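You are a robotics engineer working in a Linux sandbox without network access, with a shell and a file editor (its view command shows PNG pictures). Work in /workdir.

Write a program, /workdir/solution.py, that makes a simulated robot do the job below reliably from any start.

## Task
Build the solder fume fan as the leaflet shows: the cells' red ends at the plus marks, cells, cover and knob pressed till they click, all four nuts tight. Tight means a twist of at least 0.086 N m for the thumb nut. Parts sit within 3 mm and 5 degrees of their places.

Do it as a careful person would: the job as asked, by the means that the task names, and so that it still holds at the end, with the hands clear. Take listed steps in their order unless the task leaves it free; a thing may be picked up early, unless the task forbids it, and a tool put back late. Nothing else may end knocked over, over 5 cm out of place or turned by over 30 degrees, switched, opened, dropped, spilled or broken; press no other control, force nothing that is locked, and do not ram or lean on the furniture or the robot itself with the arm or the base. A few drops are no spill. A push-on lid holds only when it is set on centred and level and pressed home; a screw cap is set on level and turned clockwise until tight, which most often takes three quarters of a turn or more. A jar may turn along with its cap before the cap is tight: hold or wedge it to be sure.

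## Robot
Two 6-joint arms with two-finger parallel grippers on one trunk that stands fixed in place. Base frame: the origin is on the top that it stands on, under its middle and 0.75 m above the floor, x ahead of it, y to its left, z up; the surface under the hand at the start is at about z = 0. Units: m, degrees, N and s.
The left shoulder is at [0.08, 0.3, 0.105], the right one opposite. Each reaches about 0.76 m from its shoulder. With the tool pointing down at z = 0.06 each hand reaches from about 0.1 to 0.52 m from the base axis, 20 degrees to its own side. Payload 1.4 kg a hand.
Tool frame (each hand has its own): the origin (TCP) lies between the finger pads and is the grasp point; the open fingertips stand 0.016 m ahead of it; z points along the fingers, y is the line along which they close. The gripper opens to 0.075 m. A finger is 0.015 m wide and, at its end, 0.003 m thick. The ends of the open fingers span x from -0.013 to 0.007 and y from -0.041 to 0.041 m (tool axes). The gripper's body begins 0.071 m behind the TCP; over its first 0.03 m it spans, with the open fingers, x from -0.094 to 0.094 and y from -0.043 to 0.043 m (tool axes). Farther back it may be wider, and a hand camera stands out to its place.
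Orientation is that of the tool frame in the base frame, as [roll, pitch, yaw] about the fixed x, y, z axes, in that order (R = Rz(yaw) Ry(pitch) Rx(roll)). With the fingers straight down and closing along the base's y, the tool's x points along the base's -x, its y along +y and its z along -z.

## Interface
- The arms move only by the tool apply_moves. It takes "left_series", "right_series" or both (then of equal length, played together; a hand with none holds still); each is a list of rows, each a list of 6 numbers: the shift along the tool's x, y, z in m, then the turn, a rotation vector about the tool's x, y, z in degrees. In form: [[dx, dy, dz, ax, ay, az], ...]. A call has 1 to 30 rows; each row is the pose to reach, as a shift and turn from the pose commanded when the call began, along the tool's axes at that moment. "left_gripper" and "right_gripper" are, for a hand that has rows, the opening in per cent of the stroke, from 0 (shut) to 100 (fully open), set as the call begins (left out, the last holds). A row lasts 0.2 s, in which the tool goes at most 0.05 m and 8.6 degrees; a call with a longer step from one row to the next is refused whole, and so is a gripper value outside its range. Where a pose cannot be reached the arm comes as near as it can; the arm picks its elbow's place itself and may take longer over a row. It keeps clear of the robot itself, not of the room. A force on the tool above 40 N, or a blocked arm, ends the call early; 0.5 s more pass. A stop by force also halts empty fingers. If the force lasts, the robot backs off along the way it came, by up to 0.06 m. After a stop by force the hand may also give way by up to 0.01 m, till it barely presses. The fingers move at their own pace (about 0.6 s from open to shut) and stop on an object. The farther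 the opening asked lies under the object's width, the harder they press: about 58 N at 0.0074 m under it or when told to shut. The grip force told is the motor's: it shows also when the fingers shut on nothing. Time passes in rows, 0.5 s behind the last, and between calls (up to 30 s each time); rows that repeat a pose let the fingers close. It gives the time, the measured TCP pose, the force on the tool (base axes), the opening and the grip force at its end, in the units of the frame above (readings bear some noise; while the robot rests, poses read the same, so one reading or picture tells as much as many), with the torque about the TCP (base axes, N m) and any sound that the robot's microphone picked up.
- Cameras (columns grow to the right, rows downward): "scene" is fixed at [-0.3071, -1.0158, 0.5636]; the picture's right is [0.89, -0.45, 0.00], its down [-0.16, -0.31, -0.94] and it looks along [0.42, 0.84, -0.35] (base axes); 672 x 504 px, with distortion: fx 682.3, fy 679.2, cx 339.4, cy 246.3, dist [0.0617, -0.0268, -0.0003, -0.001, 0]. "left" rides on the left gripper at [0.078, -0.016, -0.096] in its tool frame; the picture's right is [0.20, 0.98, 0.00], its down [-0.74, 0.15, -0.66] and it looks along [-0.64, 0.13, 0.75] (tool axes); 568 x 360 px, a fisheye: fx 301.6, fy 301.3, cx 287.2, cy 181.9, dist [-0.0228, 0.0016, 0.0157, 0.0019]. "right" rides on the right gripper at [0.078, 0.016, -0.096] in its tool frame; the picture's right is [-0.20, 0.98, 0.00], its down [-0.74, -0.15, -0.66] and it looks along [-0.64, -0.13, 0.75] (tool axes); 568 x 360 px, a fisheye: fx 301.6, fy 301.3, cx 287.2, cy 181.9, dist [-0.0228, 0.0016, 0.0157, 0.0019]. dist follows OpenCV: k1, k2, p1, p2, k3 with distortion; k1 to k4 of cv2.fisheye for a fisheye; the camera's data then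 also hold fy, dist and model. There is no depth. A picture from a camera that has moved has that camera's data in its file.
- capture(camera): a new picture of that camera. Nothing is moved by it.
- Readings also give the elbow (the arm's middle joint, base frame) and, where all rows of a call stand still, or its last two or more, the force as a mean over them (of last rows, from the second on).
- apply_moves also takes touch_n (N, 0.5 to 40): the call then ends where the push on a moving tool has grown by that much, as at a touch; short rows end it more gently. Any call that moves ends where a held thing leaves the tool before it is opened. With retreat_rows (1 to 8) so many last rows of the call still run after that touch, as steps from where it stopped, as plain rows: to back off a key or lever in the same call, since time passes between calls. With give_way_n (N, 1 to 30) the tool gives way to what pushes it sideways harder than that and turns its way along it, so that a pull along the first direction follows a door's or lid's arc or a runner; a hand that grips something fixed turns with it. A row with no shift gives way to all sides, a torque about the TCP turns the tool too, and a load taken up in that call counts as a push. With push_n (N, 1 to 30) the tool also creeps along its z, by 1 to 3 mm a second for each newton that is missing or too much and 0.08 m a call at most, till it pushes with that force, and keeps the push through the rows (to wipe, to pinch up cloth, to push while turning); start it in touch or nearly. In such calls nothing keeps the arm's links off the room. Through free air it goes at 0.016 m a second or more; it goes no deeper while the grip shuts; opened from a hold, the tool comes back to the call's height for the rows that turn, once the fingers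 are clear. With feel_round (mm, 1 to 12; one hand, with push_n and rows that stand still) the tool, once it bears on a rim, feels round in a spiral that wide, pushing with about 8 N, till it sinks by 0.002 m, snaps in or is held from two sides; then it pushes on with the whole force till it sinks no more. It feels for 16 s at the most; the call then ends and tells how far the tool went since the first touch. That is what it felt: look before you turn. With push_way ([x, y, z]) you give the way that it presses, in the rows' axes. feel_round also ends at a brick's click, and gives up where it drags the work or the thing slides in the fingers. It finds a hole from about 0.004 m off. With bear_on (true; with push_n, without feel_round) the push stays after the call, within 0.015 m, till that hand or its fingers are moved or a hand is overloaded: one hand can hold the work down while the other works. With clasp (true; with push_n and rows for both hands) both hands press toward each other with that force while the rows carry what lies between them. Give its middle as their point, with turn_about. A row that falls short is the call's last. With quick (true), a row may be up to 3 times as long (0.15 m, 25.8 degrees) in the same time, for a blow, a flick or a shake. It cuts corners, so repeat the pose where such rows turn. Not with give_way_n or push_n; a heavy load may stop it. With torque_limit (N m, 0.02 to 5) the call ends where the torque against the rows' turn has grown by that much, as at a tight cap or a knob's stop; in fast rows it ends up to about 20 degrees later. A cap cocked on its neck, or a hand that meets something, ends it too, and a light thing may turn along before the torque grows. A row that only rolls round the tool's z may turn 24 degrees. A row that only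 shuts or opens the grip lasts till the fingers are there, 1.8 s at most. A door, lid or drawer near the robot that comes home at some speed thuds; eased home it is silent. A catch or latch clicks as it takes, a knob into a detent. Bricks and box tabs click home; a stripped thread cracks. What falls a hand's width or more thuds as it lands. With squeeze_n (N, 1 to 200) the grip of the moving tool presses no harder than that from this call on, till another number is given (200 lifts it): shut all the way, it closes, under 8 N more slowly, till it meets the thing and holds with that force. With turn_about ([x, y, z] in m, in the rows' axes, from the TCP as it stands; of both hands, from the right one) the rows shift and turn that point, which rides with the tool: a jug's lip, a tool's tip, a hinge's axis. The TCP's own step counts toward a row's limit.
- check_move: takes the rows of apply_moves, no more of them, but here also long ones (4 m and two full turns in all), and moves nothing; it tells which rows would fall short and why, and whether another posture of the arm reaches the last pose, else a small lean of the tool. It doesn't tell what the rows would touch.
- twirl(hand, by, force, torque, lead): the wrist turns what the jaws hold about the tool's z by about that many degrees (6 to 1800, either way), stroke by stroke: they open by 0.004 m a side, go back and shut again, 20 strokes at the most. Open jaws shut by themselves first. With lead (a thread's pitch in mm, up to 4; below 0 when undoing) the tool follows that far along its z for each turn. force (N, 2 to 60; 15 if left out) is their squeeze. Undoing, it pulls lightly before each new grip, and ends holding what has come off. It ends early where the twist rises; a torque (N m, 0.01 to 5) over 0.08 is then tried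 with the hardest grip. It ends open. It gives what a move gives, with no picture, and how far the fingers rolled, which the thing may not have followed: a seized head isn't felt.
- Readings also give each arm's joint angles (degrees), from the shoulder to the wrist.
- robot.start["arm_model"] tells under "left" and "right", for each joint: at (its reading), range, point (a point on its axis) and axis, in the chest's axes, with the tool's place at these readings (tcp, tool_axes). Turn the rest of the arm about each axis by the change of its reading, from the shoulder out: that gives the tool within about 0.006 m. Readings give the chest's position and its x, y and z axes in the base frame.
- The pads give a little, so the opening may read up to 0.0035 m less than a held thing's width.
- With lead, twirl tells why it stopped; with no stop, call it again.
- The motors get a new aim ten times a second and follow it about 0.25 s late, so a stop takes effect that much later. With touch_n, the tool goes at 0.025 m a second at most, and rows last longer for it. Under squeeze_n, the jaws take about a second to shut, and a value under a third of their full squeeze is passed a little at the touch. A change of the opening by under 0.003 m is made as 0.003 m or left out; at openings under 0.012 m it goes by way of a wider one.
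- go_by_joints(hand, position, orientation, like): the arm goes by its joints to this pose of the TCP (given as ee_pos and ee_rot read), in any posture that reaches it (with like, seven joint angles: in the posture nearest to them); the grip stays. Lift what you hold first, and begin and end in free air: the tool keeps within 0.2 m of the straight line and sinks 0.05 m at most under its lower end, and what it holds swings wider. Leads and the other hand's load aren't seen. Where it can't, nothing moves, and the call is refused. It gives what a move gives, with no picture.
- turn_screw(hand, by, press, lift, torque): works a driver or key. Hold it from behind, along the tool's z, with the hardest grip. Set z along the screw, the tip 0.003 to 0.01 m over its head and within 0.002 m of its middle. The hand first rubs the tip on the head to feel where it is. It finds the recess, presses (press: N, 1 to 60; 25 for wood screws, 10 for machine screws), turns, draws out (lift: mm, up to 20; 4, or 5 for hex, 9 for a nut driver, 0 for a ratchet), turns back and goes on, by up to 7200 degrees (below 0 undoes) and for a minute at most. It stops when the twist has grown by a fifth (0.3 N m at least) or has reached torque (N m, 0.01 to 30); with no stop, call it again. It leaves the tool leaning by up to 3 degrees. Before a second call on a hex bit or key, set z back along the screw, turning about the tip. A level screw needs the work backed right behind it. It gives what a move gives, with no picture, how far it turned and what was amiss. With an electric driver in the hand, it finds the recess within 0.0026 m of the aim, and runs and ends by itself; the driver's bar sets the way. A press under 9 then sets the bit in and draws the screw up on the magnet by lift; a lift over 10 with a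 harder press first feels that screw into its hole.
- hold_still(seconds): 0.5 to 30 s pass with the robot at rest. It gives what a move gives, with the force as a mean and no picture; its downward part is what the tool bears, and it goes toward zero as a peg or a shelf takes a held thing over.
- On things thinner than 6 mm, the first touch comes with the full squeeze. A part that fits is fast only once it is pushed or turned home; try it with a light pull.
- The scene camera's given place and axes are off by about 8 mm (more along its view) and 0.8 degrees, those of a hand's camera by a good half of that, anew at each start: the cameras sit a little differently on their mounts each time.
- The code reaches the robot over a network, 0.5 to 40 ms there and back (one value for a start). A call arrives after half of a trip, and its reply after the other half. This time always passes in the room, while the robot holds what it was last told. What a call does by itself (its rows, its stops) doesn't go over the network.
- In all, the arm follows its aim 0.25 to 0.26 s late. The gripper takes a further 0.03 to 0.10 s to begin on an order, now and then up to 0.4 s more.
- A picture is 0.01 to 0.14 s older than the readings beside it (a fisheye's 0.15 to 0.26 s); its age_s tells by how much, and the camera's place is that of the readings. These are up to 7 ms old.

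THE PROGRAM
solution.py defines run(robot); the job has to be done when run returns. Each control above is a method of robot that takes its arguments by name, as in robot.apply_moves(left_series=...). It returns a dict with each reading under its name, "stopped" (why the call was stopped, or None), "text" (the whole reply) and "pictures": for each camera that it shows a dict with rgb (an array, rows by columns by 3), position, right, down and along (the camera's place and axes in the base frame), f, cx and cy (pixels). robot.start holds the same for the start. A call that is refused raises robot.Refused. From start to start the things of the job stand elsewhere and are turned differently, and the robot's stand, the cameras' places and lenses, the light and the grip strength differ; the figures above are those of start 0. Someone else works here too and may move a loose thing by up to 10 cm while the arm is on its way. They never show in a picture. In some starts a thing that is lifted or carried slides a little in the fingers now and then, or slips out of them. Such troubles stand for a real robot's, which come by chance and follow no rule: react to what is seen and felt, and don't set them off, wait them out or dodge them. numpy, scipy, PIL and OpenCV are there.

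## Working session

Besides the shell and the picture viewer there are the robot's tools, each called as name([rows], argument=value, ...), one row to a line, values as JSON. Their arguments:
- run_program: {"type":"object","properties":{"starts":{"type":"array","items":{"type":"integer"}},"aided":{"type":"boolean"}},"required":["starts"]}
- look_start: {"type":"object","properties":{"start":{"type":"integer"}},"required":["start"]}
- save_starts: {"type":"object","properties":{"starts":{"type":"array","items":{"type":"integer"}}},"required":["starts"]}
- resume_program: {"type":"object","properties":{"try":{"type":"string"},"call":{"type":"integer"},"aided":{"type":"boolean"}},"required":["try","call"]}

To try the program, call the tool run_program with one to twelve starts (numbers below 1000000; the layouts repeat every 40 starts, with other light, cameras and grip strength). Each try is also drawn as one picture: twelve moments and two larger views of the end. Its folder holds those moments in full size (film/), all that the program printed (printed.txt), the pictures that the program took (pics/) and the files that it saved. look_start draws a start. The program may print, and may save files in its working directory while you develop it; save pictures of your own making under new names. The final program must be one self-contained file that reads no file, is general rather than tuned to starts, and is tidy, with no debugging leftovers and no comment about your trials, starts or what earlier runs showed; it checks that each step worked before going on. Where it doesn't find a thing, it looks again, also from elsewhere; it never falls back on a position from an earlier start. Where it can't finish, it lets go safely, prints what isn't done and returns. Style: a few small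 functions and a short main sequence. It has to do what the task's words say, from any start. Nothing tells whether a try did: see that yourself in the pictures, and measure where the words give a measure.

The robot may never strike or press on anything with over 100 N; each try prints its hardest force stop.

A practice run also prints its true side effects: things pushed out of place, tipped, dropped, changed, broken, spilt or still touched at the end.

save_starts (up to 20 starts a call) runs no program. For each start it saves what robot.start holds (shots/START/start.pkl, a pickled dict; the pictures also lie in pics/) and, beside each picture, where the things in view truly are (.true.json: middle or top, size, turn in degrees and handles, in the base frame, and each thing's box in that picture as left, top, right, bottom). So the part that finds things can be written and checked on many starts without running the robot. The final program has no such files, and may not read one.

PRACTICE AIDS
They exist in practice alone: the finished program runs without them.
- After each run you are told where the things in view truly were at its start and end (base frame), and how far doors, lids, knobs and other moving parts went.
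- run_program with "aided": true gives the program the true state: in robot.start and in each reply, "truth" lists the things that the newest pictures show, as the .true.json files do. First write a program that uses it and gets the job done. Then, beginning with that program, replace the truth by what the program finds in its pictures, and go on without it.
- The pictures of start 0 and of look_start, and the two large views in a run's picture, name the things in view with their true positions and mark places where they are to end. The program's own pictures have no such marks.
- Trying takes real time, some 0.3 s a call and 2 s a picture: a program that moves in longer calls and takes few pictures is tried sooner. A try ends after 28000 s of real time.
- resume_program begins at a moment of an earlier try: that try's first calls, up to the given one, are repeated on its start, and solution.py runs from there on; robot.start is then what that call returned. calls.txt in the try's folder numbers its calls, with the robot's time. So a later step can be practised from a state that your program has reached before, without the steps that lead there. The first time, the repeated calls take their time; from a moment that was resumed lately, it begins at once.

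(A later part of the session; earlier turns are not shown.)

```bash
cd /workdir && cat src/f_find.py src/g_bench.py
```

```text
# ---------------------------------------------------------------- finding things

FIELD = np.array([(-0.12, -0.44), (0.58, 0.44)])
SYMMETRY = {'base': 360, 'cell': 360, 'cover': 180, 'fan': 90, 'frame': 90, 'filter': 90, 'guard': 90,
            'knob': 0, 'spacer': 0, 'nut': 0}
SOUGHT = {  # grid size, height of the plane searched over the part's origin, colours that tell it, weight of its dark marks
    'base': (3, 17, ('slab', 'black', 'red'), 0), 'cover': (2, 14, ('teal',), 0), 'fan': (2, 24, ('black', 'white'), 0),
    'frame': (2, 11, ('orange',), 0), 'guard': (1, 5, ('white',), 0.8), 'cell': (2, 3, ('green', 'red'), 0),
    'filter': (2, 6, ('foam',), 0), 'nut': (1, 12, ('brass',), 0.5), 'knob': (2, 11, ('yellow',), 0),
    'spacer': (2, 6, ('blue',), 0)}
SHADING = {  # how much darker and brighter than its usual value a colour may show
    'white': (0.45, 0.25), 'table': (0.7, 0.25), 'black': (2, 0.25), 'foam': (2, 0.55), 'slab': (0.45, 0.25)}


def field_grid(cell, height):
    x, y = np.meshgrid(*(np.arange(low, high, cell) for low, high in FIELD.T), indexing='ij')
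    return np.stack([x, y, np.full_like(x, height)], -1)


def darkness(brightness):
    return cv2.GaussianBlur(brightness, (0, 0), 2.5) - brightness


def likeness(shades, colour):
    if colour == 'mark':
        return np.clip(darkness(shades[..., 0]) / 0.15, -1, 1)
    brighter, hue = shades[..., 0] - COLOURS[colour][0], np.array(COLOURS[colour][1:], np.float32)
    down, up = SHADING.get(colour, (1, 0.25))
    depth = np.linalg.norm(hue)
    along = hue / depth if depth else np.array([1, 0], np.float32)
    off = shades[..., 1:] - hue
    misfit = ((brighter - np.clip(brighter, -down, up)) / 0.2) ** 2
    misfit += (off @ along / (0.06 + 0.3 * depth)) ** 2 + (off @ (along[::-1] * (1, -1)) / (0.09 + 0.07 * depth)) ** 2
    return np.exp(-0.5 * misfit)


def chart(views, grid, colours):
    """How much each place of the grid looks like each colour, and how well it was seen."""
    sums, seen = dict.fromkeys(colours, 0), 1e-6
    for view in views:
        shades, weight = view.shades_at(grid)
        seen = seen + weight
        for colour in colours:
            sums[colour] = sums[colour] + weight * likeness(shades, colour)
    return {colour: (total / (seen + 0.03)).astype(np.float32) for colour, total in sums.items()}, seen


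@functools.cache
def stencils(kind):
    """Weights over a part seen from above, for each of its telling colours."""
    solids, (cell, _, colours, marks) = SOLIDS[kind], SOUGHT[kind]
    cell *= MM
    n = int((max(np.linalg.norm(solid.points[:, :2], axis=1).max() for solid in solids) + 10 * MM) / cell)
    along = (np.arange(3 * (2 * n + 1)) - 3 * n - 1) * cell / 3
    rays = np.stack([*np.meshgrid(along, along, indexing='ij'), np.full((len(along),) * 2, -5.0)], -1)
    rays /= np.linalg.norm(rays, axis=-1, keepdims=True)
    which = cast([(solid, np.eye(4)) for solid in solids], 5 * UP, rays.reshape(-1, 3))[1].reshape(rays.shape[:2])
    shown = np.array([solid.colour for solid in solids] + ['table'])[which]
    away = cv2.distanceTransform((which < 0).astype(np.uint8), cv2.DIST_L2, 3) * cell / 3
    *masks, rim, marked = (cv2.resize(mask.astype(np.float32), (2 * n + 1,) * 2, interpolation=cv2.INTER_AREA) for mask in (
        *(shown == colour for colour in colours), (away > 3 * MM) & (away < 10 * MM), np.isin(shown, ('slot', 'hole'))))
    shares = np.array([mask.sum() for mask in masks]) ** 0.25
    shares *= (1 - marks) / shares.sum()
    weights = {colour: mask / mask.sum() * share for colour, mask, share in zip(colours, masks, shares)}
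    weights[colours[0]] -= 0.8 * shares[0] * rim / rim.sum()
    if marks:
        weights['mark'] = -marks * darkness(marked) / np.abs(darkness(marked)).sum()
    return weights


def candidates(kind, views, count, low):
    """The places that look most like this kind of part, as (score, pose)."""
    cell, weights = SOUGHT[kind][0] * MM, stencils(kind)
    grid = field_grid(cell, (low + SOUGHT[kind][1]) * MM)
    looks, n = chart(views, grid, weights)[0], len(weights[SOUGHT[kind][2][0]])
    best, best_yaw = np.full(grid.shape[:2], -1.0), np.zeros(grid.shape[:2])
    for yaw in np.arange(0, max(SYMMETRY[kind], 1), 6 if kind == 'base' else 10):
        spin = cv2.getRotationMatrix2D((n // 2, n // 2), yaw, 1)
        score = sum(cv2.filter2D(looks[c], -1, cv2.warpAffine(weights[c], spin, (n, n))) for c in weights)
        best_yaw[score > best], best = yaw, np.maximum(score, best)
    found = []
    for _ in range(count):
        i = np.unravel_index(best.argmax(), best.shape)
        found.append((best[i], flat_pose((*grid[i][:2], low * MM), best_yaw[i])))
        best[np.linalg.norm(grid - grid[i], axis=-1) < max(0.3 * n * cell, 12 * MM)] = -1
    return found


# ---------------------------------------------------------------- the bench

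KIT = {'cover': 1, 'fan': 1, 'frame': 1, 'guard': 1, 'cell': 2, 'filter': 1, 'nut': 4, 'knob': 1, 'spacer': 4}
LEVELS = {'guard': (13, 0), 'cell': (14, 9)}  # heights of a part's origin on the tray and on the table
LOOKOUTS = [  # x, y toward the arm's side, z, heading toward the other side, lean
    (.30, .30, .14, 0, 0), (.34, .16, .14, 20, 5), (.28, .04, .135, 10, 10), (.17, .15, .15, -15, 0),
    (.18, .20, .16, 75, 0), (.14, .12, .14, 120, 0), (.30, .10, .135, 130, 0), (.29, .32, .15, 105, 0)]
FULLY_OPEN, FAINT = 0.075, 0.42
MAP_CELL = 3 * MM


def lookouts(arm, swivel=0.0):
    return [arm.eased(pointing_down((x, arm.sign * y, z), arm.sign * (swivel - heading), lean))
            for x, y, z, heading, lean in LOOKOUTS]


class Bench:
    """The arms, the parts and what is known of them."""

    def __init__(self, robot):
        self.belief = Belief()
        self.arms = [Arm(robot, side, self.belief) for side in ('left', 'right')]
        self.base, self.trunk, self.sighting = Thing(self.belief, 'base'), Thing(self.belief, 'trunk'), Frame(self.belief)
        self.things = [self.base, self.trunk] + [Thing(self.belief, kind) for kind, count in KIT.items() for _ in range(count)]
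        self.first_doubts = np.diag(self.belief.P).copy()
        self.view, self.clutter, self.searches, self.blocked = None, None, 0, []
        self.far = FIELD[1, 0]  # the leaflets lean back from somewhere beyond this x

    def known(self):
        return [thing for thing in self.things if thing.known and (not isinstance(thing.parent, Thing) or thing.parent.known)]

    def held(self, arm):
        return next((thing for thing in self.known() if thing.parent is arm.tool), None)

    def routes(self, arm, T, gap):
        """Ways over to T at travelling height, those first that keep clear of the robot's own body."""
        trunk, tight = Obstacles([self.trunk]), []
        ends = arm.aloft(arm.tool.T), arm.aloft(T)
        for least_x, least_y in ((-1, -1), (0.14, -1), (-1, 0.16), (0.2, -1), (0.25, -1)):
            out = [pose((max(E[0, 3], least_x), arm.sign * max(arm.sign * E[1, 3], least_y), E[2, 3]), E[:3, :3]) for E in ends]
            route = np.clip([arm.tool.angles_for(E) for E in (*out, ends[1])], LOWEST + 1, HIGHEST - 1)
            if not np.isnan(route).any():
                room = np.array([trunk.clearances(arm, arm.tool.pose_at(q), gap).min() for q in joint_path([arm.aim, *route])])
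                if room.min() > 0.012:
                    yield route
                else:
                    tight.append((np.exp(-room / (3 * MM)).max() + 0.01 * len(tight), route))
        yield from (route for _, route in sorted(tight, key=lambda option: option[0]))

    def travel(self, arm, T, gap=None):
        """Rises, swings over and comes down to T. The fingers move only once the hand is up."""
        with contextlib.suppress(OutOfReach):
            if arm.aloft(arm.tool.T)[2, 3] > arm.tool.T[2, 3] + 5 * MM:
                arm.glide(arm.aloft(arm.tool.T), rest=0)
        for route in itertools.islice(self.routes(arm, T, round(max(arm.tool.gap, gap or 0), 2)), 3):
            with contextlib.suppress(OutOfReach):
                arm.swing([*route, arm.tool.angles_for(T)], gap=gap)
                return arm.settle()
        raise OutOfReach('no way leads to a pose')

    def park(self, arm):
        if not arm.parked:
            self.travel(arm, pointing_down((0.27, 0.37 * arm.sign, 0.16), 15 * arm.sign))
            arm.parked = True

    def bring(self, arm, T, gap=None):
        """Takes a hand to T, or as near as it gets, with the other arm out of the way."""
        self.park(self.arms[arm is self.arms[0]])
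        self.travel(arm, arm.eased(T), gap)

    def observe(self, view, wanted, **options):
        return observe(self.belief, view, self.known(), wanted, **options)

    def look(self, arm):
        """Takes a picture. Gives the things that show where they should."""
        self.view = arm.view()
        return self.observe(self.view, self.known(), least=FAINT)

    def sight(self, arm, doubts):
        """Looks at things that may have strayed by the given variances, or by more. Gives those that don't show."""
        for thing, variances in doubts.items():
            thing.loosen(variances)
        self.look(arm)
        scores = {thing: self.showing(thing) for thing in doubts}
        for thing, widening in itertools.product(doubts, (10, 60)):
            if scores[thing] < 0.6:
                before = self.belief.saved()
                thing.loosen(doubts[thing] * widening)
                self.observe(self.view, self.family(thing), least=FAINT)
                if self.showing(thing) > max(scores[thing] + 0.12, 0.5):
                    scores[thing] = self.showing(thing)
                else:
                    self.belief.x, self.belief.P = before
        return [thing for thing in doubts if scores[thing] <= FAINT]

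    def family(self, thing):
        return [other for other in self.known() if thing in (other, other.parent)]

    def showing(self, thing):
        """The share of a thing's edges, or of a large part on it, that the last picture showed."""
        return max(share for other, (share, size) in self.view.scores.items()
                   if other is thing or size > 40 and getattr(other, 'parent', None) is thing)

    def fit_mount(self, views):
        """Finds how the camera sits on the hand from the fingers, which stay sharp in the mean picture."""
        mean = copy.copy(views[0])
        mean.rgb = np.mean([view.rgb for view in views], axis=0)
        for widest in (40, 25, 12):
            fit_view(self.belief, mean, [], [], widest)
        for view in views:
            self.observe(view, [], widest=4)

    def fit_base(self, views):
        """Finds the base in the pictures of an arm whose errors are not yet known."""
        belief, base, was_known = self.belief, self.base, self.base.known
        sightings = sorted([(*candidates('base', [view], 1, 0)[0], view) for view in views], key=lambda s: -s[0])
        for _, T, view in sightings:
            before = belief.saved()
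            if not was_known:
                base.put(None, T, lying(50, 30))
            now = view.tool.q, view.tool.play, view.tool.gap
            view.tool.arrive(*view.readings)
            self.sighting.put(view.tool.camera, inverse(view.T) @ T, np.zeros(6))
            J, miss = base.jacobian() - self.sighting.jacobian(), twist_between(base.T, self.sighting.T)
            step, belief.P = belief.weigh(J, 1 / spread(5, 5, 1e3, 1e3, 1e3, 4), miss)
            belief.x += step
            found = self.observe(view, [base], least=0.7)
            view.tool.arrive(*now)
            if found and view.scores[base][1] > 100:
                return [self.observe(other, [base], least=0.65) for _, _, other in sightings]
            belief.x, belief.P, base.known = *before, was_known
        raise Setback('the base was not found')

    def adopt(self, thing, T, views, parent=None, shift=2.5, least=0.55):
        """Checks a place where a thing may lie against the pictures that show it best."""
        before = *self.belief.saved(), thing.parent, thing.anchor
        thing.put(parent, T, lying(shift, 5, 1.5 if thing.kind in LEVELS else 0.15))
        weights = np.array([view.shades_at(thing.T[None, None, :3, 3])[1].item() for view in views])
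        best = [views[k] for k in np.argsort(-weights)[:3] if weights[k] > max(0.25 * weights.max(), 0.05)]
        agreeing = [view for view in best if thing in self.observe(view, self.family(thing), least=least)]
        if 2 * len(agreeing) > len(best) and not thing.mistaken(agreeing[0]):
            return True
        self.belief.x, self.belief.P, thing.parent, thing.anchor, thing.known = *before, False
        return False

    def vacant(self, T):
        """Whether a part can lie at this place: short of the leaflets, not behind a pillar and not inside another thing."""
        x, y = (T - self.trunk.T)[:2, 3]
        return T[0, 3] < self.far + 0.04 and (x > 0.095 or abs(y) < 0.2) and all(
            solid.distance(act(inverse(place), T[None, :3, 3] + 2 * MM * UP)).min() > 3 * MM
            for thing in self.known() for solid, place in thing.pieces())

    def leads(self, thing, views):
        """The free places in these pictures that look most like a thing. The base is told by its cover once that is on."""
        if thing is self.base:
            mark = next((other for other in self.things if other.kind == 'cover' and other.parent is thing), thing)
            offset = inverse(mark.T) @ thing.T
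            return [T @ flat_pose((0, 0, 0), yaw) @ offset for _, T in candidates(mark.kind, views, 3, -offset[2, 3] / MM) for yaw in (0, 180)
                    if T[0, 3] < self.far]
        found = [c for level in LEVELS.get(thing.kind, (0,)) for c in candidates(thing.kind, views, 24, level)]
        return [T for score, T in sorted(found, key=lambda c: -c[0]) if score > 0.2 and self.vacant(T)][:6]

    def seek(self, thing, views):
        """Looks in these pictures for a thing whose place is not known."""
        if thing is self.trunk:
            guesses = sorted(itertools.product(np.arange(-2, 3) * 0.012, repeat=2), key=np.linalg.norm)
            return any(self.adopt(thing, pose((*guess, 0)), views, shift=6, least=0.7) for guess in guesses)
        return any(self.adopt(thing, T, views) for T in self.leads(thing, views))

    def take_stock(self, views):
        """Calibrates both arms and finds the parts, from pictures of the whole table."""
        for arm in self.arms:
            own = [view for view in views if view.tool is arm.tool]
            self.fit_mount(own)
            self.fit_base(own)
        for _ in range(2):
            for thing in self.things:
                if not thing.known:
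                    self.seek(thing, views)
            for view in views:
                self.observe(view, self.known())
            self.belief.P = np.diag(self.first_doubts)
            for thing in self.known():
                thing.put(None, flat_pose(thing.T[:3, 3] * (1, 1, thing.kind in LEVELS), yaw_of(thing.T)),
                          lying(10, 5 * (thing is not self.trunk), 1.5 if thing.kind in LEVELS else 0.15))
            for view in views:
                self.observe(view, self.known(), widest=4)
        if not self.trunk.known:
            self.trunk.put(None, pose(), np.zeros(6))
        self.far = max(act(T, solid.points)[:, 0].max() for thing in self.known() for solid, T in thing.pieces())
        self.clutter = (chart(views, field_grid(MAP_CELL, 0), ['table'])[0]['table'] < 0.45) & ~self.footprints(self.known(), 8 * MM)

    def footprints(self, things, margin):
        """A map of where these things stand."""
        covered = np.zeros(field_grid(MAP_CELL, 0).shape[:2], np.uint8)
        for solid, T in [piece for thing in things for piece in thing.pieces()]:
            outline = cv2.convexHull(np.round((act(T, solid.points)[:, :2] - FIELD[0]) / MAP_CELL).astype(np.int32)[:, ::-1].copy())
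            cv2.fillConvexPoly(covered, outline, 1)
        return cv2.distanceTransform(1 - covered, cv2.DIST_L2, 3) * MAP_CELL <= margin

    def survey(self):
        """Pictures of the whole table."""
        views = []
        for arm in self.arms:
            for T in lookouts(arm, 8 * self.searches):
                self.travel(arm, T)
                views.append(arm.view())
            self.park(arm)
        self.searches += 1
        return views

    def inspect(self, thing, parent, anchor, heading):
        """Looks steeply down on a place, toward that heading if an arm can. Tells whether the thing is there or near by."""
        planner, place = Planner(self, thing), (parent.T @ anchor if parent else anchor)[:2, 3]
        stations = [(arm, pointing_down((*place, 0.125), heading + swivel, lean), abs(swivel) / 120 + lean / 15)
                    for arm in self.arms for swivel in range(-180, 180, 30) for lean in (0, 15, 30)]
        arm, T, _ = min(stations, key=lambda s: planner.cost(s[0], s[1], FULLY_OPEN, 0) + s[2])
        self.look_from(arm, T)
        guesses = [(parent, anchor)] + [(None, T) for T in self.leads(thing, [self.view]) if np.linalg.norm(T[:2, 3] - place) < 0.11]
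        return any(self.adopt(thing, T, [self.view], parent, 3 + 3 * (thing is self.base), 0.6) for parent, T in guesses)

    def look_from(self, arm, T):
        self.bring(arm, T, None if self.held(arm) else FULLY_OPEN)
        self.look(arm)

    def find(self, thing):
        """Looks for a thing where it was thought to be, then from ever farther around, and closely at all that looks like it."""
        thing.known, self.searches = False, self.searches + 1
        last, checked = thing.T[:3, 3], []
        stations = [(arm, T) for arm in self.arms for T in lookouts(arm, 12 * np.sin(self.searches))]
        stations.sort(key=lambda s: np.linalg.norm(s[1][:2, 3] - 0.08 * s[1][:2, 0] - last[:2]) + 0.1 * s[0].parked)
        with contextlib.suppress(OutOfReach):
            if last.any() and self.inspect(thing, thing.parent, thing.local, 70 * self.searches):
                return
        for arm, station in stations:
            with contextlib.suppress(OutOfReach):
                self.look_from(arm, station)
                eye = self.view.T[:3, 3]
                for T in self.leads(thing, [self.view])[:2]:
                    if all(np.linalg.norm(T[:3, 3] - other) > 0.025 for other in checked):
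                        checked.append(T[:3, 3])
                        if self.inspect(thing, None, T, np.degrees(np.arctan2(*(T[:3, 3] - eye)[1::-1]))):
                            return
        raise Fruitless(f'the {thing.kind} was not found')
```

```bash
cd /workdir && cat src/h_plan.py
```

```text
# ---------------------------------------------------------------- choosing grips

GRIPS = {  # width, height of the fingertips over the part's origin, step between headings, opening to each side
    'cell': (18, -4, 180, 4), 'cover': (58, 11, 180, 7), 'knob': (16.5, 4, 15, 6), 'spacer': (12.8, 2, 15, 6),
    'fan': (60, 12, 90, 7), 'frame': (60, 3.5, 90, 7), 'filter': (39, 3.5, 90, 6), 'guard': (60, 0, 90, 7),
    'nut': (16.9, 3.5, 15, 6)}
LEANS = (0, 10, 20, 30, -10, -20)
BODY = [block(98, 88, -101, -62, 'finger', (-44, 0)), block(58, 58, -190, -101, 'finger', (-44, 0)),
        block(80, 44, -124, -90, 'finger', (22, 0))]
CAMERA_BOX = block(44, 44, -145, -88, 'finger', (86, 0), 10)


def open_gap(kind):
    return (GRIPS[kind][0] + 2 * GRIPS[kind][3]) * MM


def grip_pose(kind, heading, lean):
    """A tool pose in a part's frame."""
    return pointing_down((0, 0, (GRIPS[kind][1] + 0.08 * abs(lean)) * MM), heading, lean) @ pose(-FINGER_TIP * MM * UP)


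def symmetric_turns(kind):
    return [flat_pose((0, 0, 0), yaw) for yaw in range(0, 360, SYMMETRY[kind] or GRIPS[kind][2])]


@functools.cache
def hand_points(arm, gap):
    """Points on the edges of a hand, in the tool frame, and its pieces."""
    pieces = hand_pieces(np.eye(4), gap)[:-1] + [(solid, np.eye(4)) for solid in BODY] + [(CAMERA_BOX, pose((0, -0.018 * arm.sign, 0)))]
    return np.concatenate([act(T, solid.points[::1 if solid.centre[2] > -0.01 else 4]) for solid, T in pieces]), pieces


def pillar_room(arm, T, gap):
    """How far a hand stays, by its readings, outside the envelope that the controller keeps round a pillar, its foot and the upper arm."""
    joints, _, read = arm_chain(arm.tool.angles_for(T))
    points, lens = hand_points(arm, gap)[0], act(read, np.array([0.09, -0.02 * arm.sign, -0.136]))
    x, y, z = act(arm.pillar @ read, points[points[:, 0] < 0.01]).T
    x, y = x - 0.06, abs(y) - 0.3
    pillar = np.linalg.norm([x, y, z - np.clip(z, 0.038, 0.108)], axis=0).min() - 0.061
    foot = np.linalg.norm(np.maximum([abs(x) - 0.036, abs(y) - 0.1, z - 0.052], 0), axis=0).min() - 0.009
    upper_arm = np.linalg.norm(np.linspace(joints[1], joints[2], 20) - lens, axis=1).min() - 0.063
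    return np.nan_to_num(np.min([pillar, foot, upper_arm, np.linalg.norm(np.maximum(lens, (-1, -1, 0))) - 0.087]), nan=1)


class Obstacles:
    """Things that the hand has to keep clear of, as far as they rise over a floor."""

    def __init__(self, things, floor=0.0):
        pieces = [(solid, thing.T, 4 * MM * (thing.kind == 'trunk')) for thing in things
                  for solid in SOLIDS[thing.kind] + KEEP_OUT * (thing.kind == 'trunk')]
        self.pieces = [(solid, inverse(T), act(T, solid.points[::1 + len(solid.points) // 150]), act(T, solid.centre), margin)
                       for solid, T, margin in pieces if not solid.painted and act(T, solid.points)[:, 2].max() > floor]

    def clearances(self, arm, T, gap):
        """The distances from a hand to the pillars and to the pieces near it."""
        points, own = hand_points(arm, gap)
        points, back = act(T, points), inverse(T)

        def from_hand(places):
            return np.min([solid.distance(act(back, places) - place[:3, 3]) for solid, place in own], 0)

        away = from_hand(np.array([piece[3] for piece in self.pieces]))
        return np.array([min(solid.distance(act(into, points)).min(), from_hand(theirs).min()) - margin
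                         for (solid, into, theirs, _, margin), far in zip(self.pieces, away) if far < solid.radius + 0.015]
                        + [pillar_room(arm, T, gap) + 2 * MM])


class Planner:
    """Rates hand poses by the room that the joints and the things around leave them."""

    def __init__(self, bench, moved, floor=0.0):
        self.bench, self.kind = bench, moved.kind
        self.obstacles = Obstacles([thing for thing in bench.known() if thing is not moved], floor)
        self.trunk = Obstacles([bench.trunk])
        self.screens = [piece for thing in bench.known() if thing.parent is bench.base and thing is not moved for piece in thing.pieces()[:1]]

    def hidden(self, arm, T):
        """The share of the space between the fingertips that the fitted parts hide from the hand's camera."""
        eye, marks = (T @ arm.tool.camera.local)[:3, 3], act(T, np.array([(0, -6, 9), (0, 6, 9), (-6, 0, 9), (6, 0, 9)]) * MM)
        far = np.linalg.norm(marks - eye, axis=1)
        return (cast(self.screens, eye, (marks - eye) / far[:, None])[0] < far).mean()

    def cost(self, arm, T, gap, rise):
        """What speaks against a hand pose that is reached from straight above."""
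        angles = [arm.tool.angles_for(E) for E in (T, raised(T, rise))]
        room = min(map(arm.tool.room, angles))
        if room < 1.5:
            return np.inf
        points = act(T, hand_points(arm, gap)[0])
        cells = np.clip((points[:, :2] - FIELD[0]) / MAP_CELL, 0, np.subtract(self.bench.clutter.shape, 1)).astype(int)
        lowness = np.exp(-points[:, 2] / 0.02)
        to_leaflet = (self.bench.far + 0.55 * points[:, 2] - points[:, 0]).min()
        way_down = [self.trunk.clearances(arm, raised(T, z), gap).min() for z in (0.04, 0.08, 0.12) if T[0, 3] < 0.22]
        return (4 / room + (angles[0][5] / 120) ** 2 + np.exp((angles[0][2] - 143) / 4) + np.exp(-to_leaflet / 0.02) + 3 * self.hidden(arm, T)
                + 6 * np.exp(-np.r_[self.obstacles.clearances(arm, T, gap), min(way_down, default=1) + 3 * MM] / (2.5 * MM)).sum()
                + 6 * lowness @ self.bench.clutter[tuple(cells.T)] / (lowness.sum() + 5)
                + sum(4 * np.exp(-rows_apart(T, B, 0.005) ** 2 / 8) for B in self.bench.blocked))

    def ratings(self, place, gap, rise):
        """For each arm and each kind of grip on a part at this place: the least cost, and that grip."""
        rated = {}
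        for arm, lean, heading in itertools.product(self.bench.arms, LEANS, range(0, 360, GRIPS[self.kind][2])):
            G, key = grip_pose(self.kind, heading, lean), (arm, lean, heading % (SYMMETRY[self.kind] or 1))
            cost = self.cost(arm, place @ G, gap, rise) + (lean / 21) ** 2
            if key not in rated or cost < rated[key][0]:
                rated[key] = cost, G
        return rated

    def spots(self, thing, count=3):
        """Places on the table with room for a part."""
        bench, grid = self.bench, field_grid(MAP_CELL, LEVELS.get(thing.kind, (0,))[-1] * MM)
        taken = bench.clutter | bench.footprints([other for other in bench.known() if other is not thing], 0)
        room = cv2.distanceTransform(1 - taken.astype(np.uint8), cv2.DIST_L2, 3) * MAP_CELL
        score = np.minimum(room - max(solid.radius for solid in SOLIDS[thing.kind]), 0.025)
        score -= 0.12 * np.hypot(grid[..., 0] - 0.26, 0.6 * grid[..., 1])
        for _ in range(count):
            spot = grid[np.unravel_index(score.argmax(), score.shape)]
            score[np.linalg.norm(grid - spot, axis=-1) < 0.07] = -1
            yield spot
```

```bash
cd /workdir && cat src/i_job.py
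```

```text
# ---------------------------------------------------------------- taking and leaving parts

class Step:
    """A kind of part, its seat on the base, and how high over the seat it first touches."""

    def __init__(self, kind, at, height, entry):
        self.kind, self.seat, self.entry = kind, pose(np.r_[at, height] * MM), entry * MM
        self.floor = (height + (entry if kind == 'filter' else 0) + 2.5) * MM  # the fingers stay over this
        self.part, self.clicked, self.done = None, False, False


SOFT_GRIPS = {'spacer': 0.0092, 'filter': 0.036}  # openings that hold these without squashing them
REGRIP_COST = 2.5


def sliding(arm):
    """The covariance for a held part, which may slide down between the pads or turn there."""
    down = np.r_[arm.tool.T[2, :3] * 1.5 * MM, 0, 0, 0]
    return np.diag(spread(0.25, 0.1, 0.25, 0.1, 1.5, 0.1)) + np.outer(down, down)


def holds(arm, kind):
    return arm.clasps() and -3.6 < arm.tool.gap / MM - GRIPS[kind][0] < 0.4


def head_room(kind):
    """How far a hand must rise from its grip till the fingertips are over the part."""
    return max(solid.points[:, 2].max() for solid in SOLIDS[kind]) - GRIPS[kind][1] * MM + 4 * MM


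def snug_gap(kind):
    return (GRIPS[kind][0] + 5) * MM


def require(bench, arm, doubts):
    """Looks at some things. One that doesn't show, and isn't felt in the hand, has to be found again."""
    for thing in bench.sight(arm, doubts):
        if thing.parent is not arm.tool or not holds(arm, thing.kind):
            thing.known = thing.parent is arm.tool
            raise Setback(f'the {thing.kind} is not where it should be')


def seat_ratings(bench, thing, step):
    return Planner(bench, thing, step.floor).ratings(bench.base.T @ step.seat, snug_gap(step.kind), step.entry + 8 * MM)


def choose_grip(bench, parts, step):
    """The part, arm and grip that serve a step best, and the least cost that any grip has at the seat."""
    seats = seat_ratings(bench, parts[0], step)
    ideal = min(cost for cost, _ in seats.values())
    options = [(cost + min(seats[key][0], ideal + REGRIP_COST + 0.5), thing, key[0], G) for thing in parts
               for key, (cost, G) in Planner(bench, thing).ratings(thing.T, open_gap(step.kind), head_room(step.kind)).items()]
    cost, thing, arm, G = min(options, key=lambda option: option[0])
    if cost == np.inf:
        raise Setback(f'the {step.kind} or its seat is out of reach')
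    return thing, arm, G, ideal


def approach(bench, arm, thing, G):
    """Brings the open fingers down round a part, looking on the way."""
    bench.blocked.append(thing.T @ G)
    bench.bring(arm, raised(thing.T @ G, head_room(thing.kind) + 0.026), open_gap(thing.kind))
    require(bench, arm, {thing: pushed(1.5, 1)})
    arm.glide(raised(thing.T @ G, head_room(thing.kind)))
    require(bench, arm, {thing: pushed(0.7, 0.5)})
    trim = np.array([0, 0, -1.5 * MM, 0, 0, 0])
    for tolerance in np.linspace(1.3, 2.3, 5) * MM:
        arm.glide(nudged(thing.T @ G, trim), shift=0.01)
        require(bench, arm, {thing: pushed(0.7, 0.5)})
        miss = twist_between(arm.tool.T, thing.T @ G) * (1, 1, 1, 0, 0, bool(SYMMETRY[thing.kind]))
        if np.linalg.norm(miss * (1, 1, 0.6, 0, 0, 0.02)) < tolerance:
            return bench.blocked.pop()
        trim = np.clip(trim + 0.6 * miss, -0.008, 0.008)
    raise Setback(f'the fingers did not get down round the {thing.kind}')


def pick(bench, arm, thing, G):
    """Grips a part and lifts it a little. The fingers square and centre it as they shut."""
    approach(bench, arm, thing, G)
    arm.grip(SOFT_GRIPS.get(thing.kind, 0), rows=5)
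    if not holds(arm, thing.kind):
        raise Setback(f'the fingers did not get hold of the {thing.kind}')
    H = inverse(arm.tool.T) @ thing.T
    if SYMMETRY[thing.kind]:
        k = np.abs(H[1, :3]).argmax()
        H[:3, :3] = Rotation.align_vectors([(0, 1, 0)], [H[:3, k] * np.sign(H[1, k])])[0].as_matrix() @ H[:3, :3]
    H[1, 3] = 0
    thing.put(arm.tool, H, spread(0.5, 0.25, 0.4, 0.4, 1, 0.4))
    require(bench, arm, {thing: spread(0.7, 0.1, 0.1, 0.1, 1.5, 0.1)})
    arm.glide(arm.eased(raised(arm.tool.T, 0.03)))
    if not holds(arm, thing.kind):
        raise Setback(f'the {thing.kind} has slipped')


def let_go(arm, thing, parent, place, variances):
    """Opens the fingers a little and draws them straight up, clear of the rods."""
    arm.grip(snug_gap(thing.kind))
    thing.put(parent, place, variances)
    arm.glide(arm.eased(raised(arm.tool.T, max(0.095 - arm.tool.T[2, 3], 0.02))))


def put_aside(bench, arm, thing, step):
    """Sets a held part down on the bare table, turned so that a good grip for its seat can be had."""
    kind, planner, options = thing.kind, Planner(bench, thing), []
    seats = seat_ratings(bench, thing, step)
    for spot, yaw in itertools.product(planner.spots(thing), range(0, SYMMETRY[kind] or 1, 30)):
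        place = flat_pose(spot, yaw)
        onward = min(cost + seats[key][0] for key, (cost, _) in planner.ratings(place, open_gap(kind), head_room(kind)).items())
        options += [(min(onward, 50) + planner.cost(arm, place @ S @ inverse(thing.local), snug_gap(kind), 0.02), place @ S)
                    for S in symmetric_turns(kind)]
    place = min(options, key=lambda option: option[0])[1]
    bench.bring(arm, raised(place @ inverse(thing.local), 0.03))
    bench.sight(arm, {thing: sliding(arm)})
    arm.glide(arm.eased(raised(place @ inverse(thing.local), -3 * MM)), shift=0.008)
    let_go(arm, thing, None, flat_pose((*thing.T[:2, 3], place[2, 3]), yaw_of(thing.T)), lying(1.5, 3))


# ---------------------------------------------------------------- fitting parts

CLICKING = ('cell', 'cover', 'knob')


class Fitting:
    """Guides a held part onto its seat."""

    def __init__(self, bench, arm, step, ideal):
        self.bench, self.arm, self.step, self.thing, self.trim = bench, arm, step, step.part, np.zeros(6)
        self.dither = pose()
        planner, grip = Planner(bench, self.thing, step.floor), inverse(self.thing.local)
        cost, self.seat = min(((planner.cost(arm, bench.base.T @ step.seat @ S @ grip, snug_gap(step.kind), step.entry + 8 * MM),
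                                step.seat @ S) for S in symmetric_turns(step.kind)), key=lambda option: option[0])
        if cost > ideal + REGRIP_COST:
            raise Setback(f'the {step.kind} needs another grip')
        arm.sounds = ''

    def hand(self):
        """The hand's pose with the part on its seat."""
        return self.bench.base.T @ self.seat @ self.dither @ inverse(self.thing.local)

    def height(self):
        return self.thing.T[2, 3] - (self.bench.base.T @ self.seat)[2, 3]

    def move(self, *heights, shift=0.005):
        self.arm.glide(*(nudged(raised(self.hand(), height), self.trim) for height in heights), shift=shift)
        if not holds(self.arm, self.step.kind):
            raise Setback(f'the {self.step.kind} has slipped')

    def enter(self):
        """Hovers over the seat, lines the part up by sight and lowers it till it has gone in, trying ever farther around."""
        bench, arm, thing, entry = self.bench, self.arm, self.thing, self.step.entry
        guided, doubts, touches = thing.kind in ('cell', 'cover'), {bench.base: pushed(0.5, 0.3)}, 0
        bench.bring(arm, raised(self.hand(), entry + 0.02))
        require(bench, arm, {thing: sliding(arm), bench.base: pushed(1, 0.5)})
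        for attempt in range(16):
            self.move(entry + 8 * MM, entry + MM)
            require(bench, arm, doubts)
            miss = twist_between(arm.tool.T, self.hand()) * (1, 1, 0, 0, 0, bool(SYMMETRY[thing.kind]))
            self.trim += 0.55 * miss
            if np.linalg.norm(miss * (1, 1, 1, 1, 1, 0.035)) < (1.3 if guided else 0.7 + 0.05 * attempt) * MM:
                self.move(entry - 7 * MM)
                if guided or self.height() < entry - (1.1 if thing.kind == 'nut' else 2.5) * MM:
                    return
                if thing.kind != 'filter':  # the touch may have shifted it; the filter shows too badly here to tell
                    doubts[thing] = sliding(arm) / 4
                touches += 1
                self.dither = pose(turn(2, 137.5 * touches)[:, 0] * 0.45 * np.sqrt(touches) * MM)
        raise Setback(f'the {thing.kind} did not go in')

    def press_home(self):
        """Lowers the part onto its seat, and presses one that clicks till it does."""
        kind, entry = self.step.kind, self.step.entry
        for height in np.linspace(entry - 7 * MM, -4 * MM, int(entry / 0.025) + 2)[1:]:
            self.move(height, shift=0.006)
        forces = [7, 12, 17, 22, 27, 32] if kind in CLICKING else [5, 9, 13]
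        while not self.clicked() and (kind in CLICKING or self.height() > 2.5 * MM):
            if not forces:
                raise Setback(f'the {kind} did not go home')
            self.arm.bear_down(nudged(self.hand(), self.trim), self.thing.local[:3, 3], forces.pop(0))
        self.move(self.height() - 2 * MM, shift=0.008)

    def clicked(self):
        return 'snap' in self.arm.sounds

    def lower(self):
        """The filter drops into its pocket, a nut gets its first turn, and all else is taken right down."""
        if self.thing.kind == 'filter':
            self.move(6 * MM)
        elif self.thing.kind == 'nut':
            G = flat_pose((0, 0, 0), yaw_of(self.bench.base.T @ self.seat)) @ inverse(self.thing.local)
            Wrench(self.bench, self.arm, self.step, G).stroke()
        else:
            self.press_home()

    def finish(self):
        """Brings the part home, lets go and looks at it. Only a part that cannot be fast yet is ever lifted off again."""
        bench, thing, doubt = self.bench, self.thing, spread(0.5, 0.5, 1, 1, 1, 1)
        try:
            self.lower()
        except Setback:
            if self.arm.clasps() and not self.clicked() and thing.kind != 'nut':
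                raise
        self.step.clicked = self.clicked()
        if thing.kind == 'nut':
            return let_go(self.arm, thing, bench.base, raised(self.seat, FREE_THREAD), np.zeros(6))
        let_go(self.arm, thing, bench.base, self.seat, doubt)
        require(bench, self.arm, {bench.base: pushed(1, 0.5)} | ({} if self.step.clicked else {thing: doubt}))


def seated(bench, step):
    """Whether a step's part has clicked, is on its thread, or has been seen on its seat."""
    if step.kind in CLICKING:
        return step.clicked
    if not (step.part and step.part.known and step.part.parent is bench.base):
        return False
    T, period = inverse(step.seat) @ step.part.local, SYMMETRY[step.kind] or 1e-3
    height = 6 if step.kind == 'filter' else 2.5  # the dark gap round the filter makes it look nearer than it is
    return step.kind == 'nut' or (np.linalg.norm(T[:2, 3]) < 2.8 * MM and abs(T[2, 3]) < height * MM and tilt_of(T) < 4.5
                                  and abs((yaw_of(T) + period / 2) % period - period / 2) < 4.5)


# ---------------------------------------------------------------- tightening nuts

TIGHT = 0.14  # N m, with a margin over the 0.086 asked for
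PITCH, FREE_THREAD = 0.7 * MM, 4 * MM


class Wrench:
    """Turns a nut on its rod, stroke by stroke, with the whole hand going round the rod."""

    def __init__(self, bench, arm, step, G):
        self.bench, self.arm, self.step, self.G, self.angle = bench, arm, step, G, 0.0

    def hand(self, angle, press=0.0):
        rod = self.bench.base.T @ self.step.seat
        return flat_pose((*rod[:2, 3], self.step.part.T[2, 3] - press), angle) @ self.G

    def height(self):
        return self.step.part.T[2, 3] - (self.bench.base.T @ self.step.seat)[2, 3]

    def limit(self, way):
        """The angle at which a turn clockwise (-1) or back (1) runs out of room."""
        trunk = Obstacles([self.bench.trunk])
        for angle in self.angle + way * np.arange(0, 300, 5):
            T = self.hand(angle + 5 * way)
            if self.arm.tool.room(self.arm.tool.angles_for(T)) < 3 or trunk.clearances(self.arm, T, open_gap('nut')).min() < 5 * MM:
                break
        return angle

    def sweep(self, way, pace, press=0.0, wait=0, **options):
        """Turns as far as there is room, by pace degrees a row. Tells whether the torque limit ended it."""
        end = self.limit(way)
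        angles = np.r_[[self.angle] * wait, self.angle + (end - self.angle) * eased_steps(abs(end - self.angle) / pace), end, end]
        stopped = self.arm.send([self.arm.tool.angles_for(self.hand(angle, press)) for angle in angles], quick=True, **options)
        self.angle = (yaw_of(self.arm.tool.T @ inverse(self.G)) - end + 30) % 360 + end - 30 if stopped else end
        return stopped

    def stroke(self):
        """One turn clockwise, slower near the seat. Gives the angle turned, and whether the nut's twist ended it."""
        start = self.angle
        stopped = self.sweep(-1, 15 if self.height() > 0.8 * MM else 10, 2.5 * MM, torque_limit=TIGHT)
        return start - self.angle, stopped


def widest_wrench(bench, step):
    """The arm, wound back round a nut, that can make the longest strokes."""
    options = []
    for arm, heading in itertools.product(bench.arms, range(0, 360, 60)):
        wrench = Wrench(bench, arm, step, raised(grip_pose('nut', heading, 0), MM))
        wrench.angle = end = wrench.limit(-1)
        wrench.angle = wrench.limit(1)
        options.append((wrench.angle - end - 25 * arm.parked, wrench))
    return max(options, key=lambda option: option[0])[1]


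def tighten(bench, step):
    """Screws a nut down till it resists with enough twist right at the start of a stroke."""
    wrench, nut, turned = widest_wrench(bench, step), step.part, 0
    arm, drift = wrench.arm, {bench.base: pushed(1, 1)}
    bench.bring(arm, raised(wrench.hand(wrench.angle), 0.03), open_gap('nut'))
    require(bench, arm, drift)
    arm.glide(wrench.hand(wrench.angle), shift=0.01)
    while turned < 1.7 * 360 * FREE_THREAD / PITCH:
        require(bench, arm, drift)
        arm.send([arm.tool.angles_for(wrench.hand(wrench.angle))] * 4, gap=0)
        if not holds(arm, 'nut'):
            nut.known = False
            raise Setback('a nut is not on its rod')
        angle, stopped = wrench.stroke()
        turned += max(angle, 60)
        nut.put(bench.base, raised(step.seat, max(wrench.height() - PITCH * angle / 360, 0) * (not stopped)), np.zeros(6))
        if stopped and angle < 50:
            arm.grip(open_gap('nut'))
            return arm.glide(arm.eased(raised(arm.tool.T, 0.025)))
        wrench.sweep(1, 20, wait=3, gap=open_gap('nut'))
    raise Fruitless('a nut does not come tight')


# ---------------------------------------------------------------- the job

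def leaflet():
    return ([Step('cell', HOLDER + bay, 27, 12) for bay in BAYS] + [Step('cover', HOLDER, 16, 20), Step('knob', SHAFT, 18, 9.6)]
            + [Step('spacer', STACK + hole, 16, 57) for hole in HOLES]
            + [Step('fan', STACK, 25, 48), Step('frame', STACK, 50, 23), Step('filter', STACK, 52, 10), Step('guard', STACK, 62, 11)]
            + [Step('nut', STACK + hole, 67.4, 5.6) for hole in HOLES])


def empty_hands(bench, step):
    """Lets go of what has not been lifted, puts a held part aside, or notes that it has been dropped."""
    for arm in bench.arms:
        if arm.clasps() and not bench.held(arm):
            arm.grip(arm.tool.gap + 8 * MM)
    if not bench.base.known:
        bench.find(bench.base)
    for arm in bench.arms:
        thing = bench.held(arm)
        if thing and arm.clasps():
            put_aside(bench, arm, thing, step)
        elif thing:
            thing.put(None, flat_pose(thing.T[:3, 3] * (1, 1, 0)), np.zeros(6))
            thing.known = False


def mount(bench, step, parts):
    """Fetches the handiest of some parts, or the one that sits badly, and puts it on its seat."""
    step.part, arm, G, ideal = choose_grip(bench, [thing for thing in parts if thing.parent] or parts, step)
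    pick(bench, arm, step.part, G)
    fitting = Fitting(bench, arm, step, ideal)
    fitting.enter()
    fitting.finish()


def try_step(bench, step, parts):
    empty_hands(bench, step)
    for thing in sorted(parts, key=lambda thing: thing is not step.part):
        if not thing.known and (thing is step.part or not any(other.known for other in parts)):
            with contextlib.suppress(Fruitless):
                bench.find(thing)
    parts = [thing for thing in parts if thing.known]
    if not parts:
        raise Fruitless(f'no {step.kind} was found')
    if not seated(bench, step):
        mount(bench, step, parts)
    if not seated(bench, step):
        raise Setback(f'the {step.kind} is not on its seat')
    if step.kind == 'nut':
        tighten(bench, step)


def carry_out(bench, step, steps):
    """Does a step, trying again after setbacks."""
    step.done, patience = False, 12
    parts = [thing for thing in bench.things if thing.kind == step.kind and not any(s.done and s.part is thing for s in steps)]
    while patience > 0:
        try:
            try_step(bench, step, parts)
            step.done = True
            return
        except Setback as setback:
            print(f'Setback: {setback}.')
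            patience -= setback.cost
    empty_hands(bench, step)
    raise Setback(f'the {step.kind} could not be fitted')


def run(robot):
    bench, steps = Bench(robot), leaflet()
    try:
        bench.take_stock(bench.survey())
        for step in steps + steps[-4:]:  # the nuts are tried a second time once all are on
            carry_out(bench, step, steps)
    except Setback as setback:
        print(f'Giving up: {setback}.')
    for arm in bench.arms:
        with contextlib.suppress(Setback):
            bench.park(arm)
    undone = [step.kind for step in steps if not step.done]
    print('Not done: ' + ', '.join(undone) + '.' if undone else 'The fume fan is built.')
```

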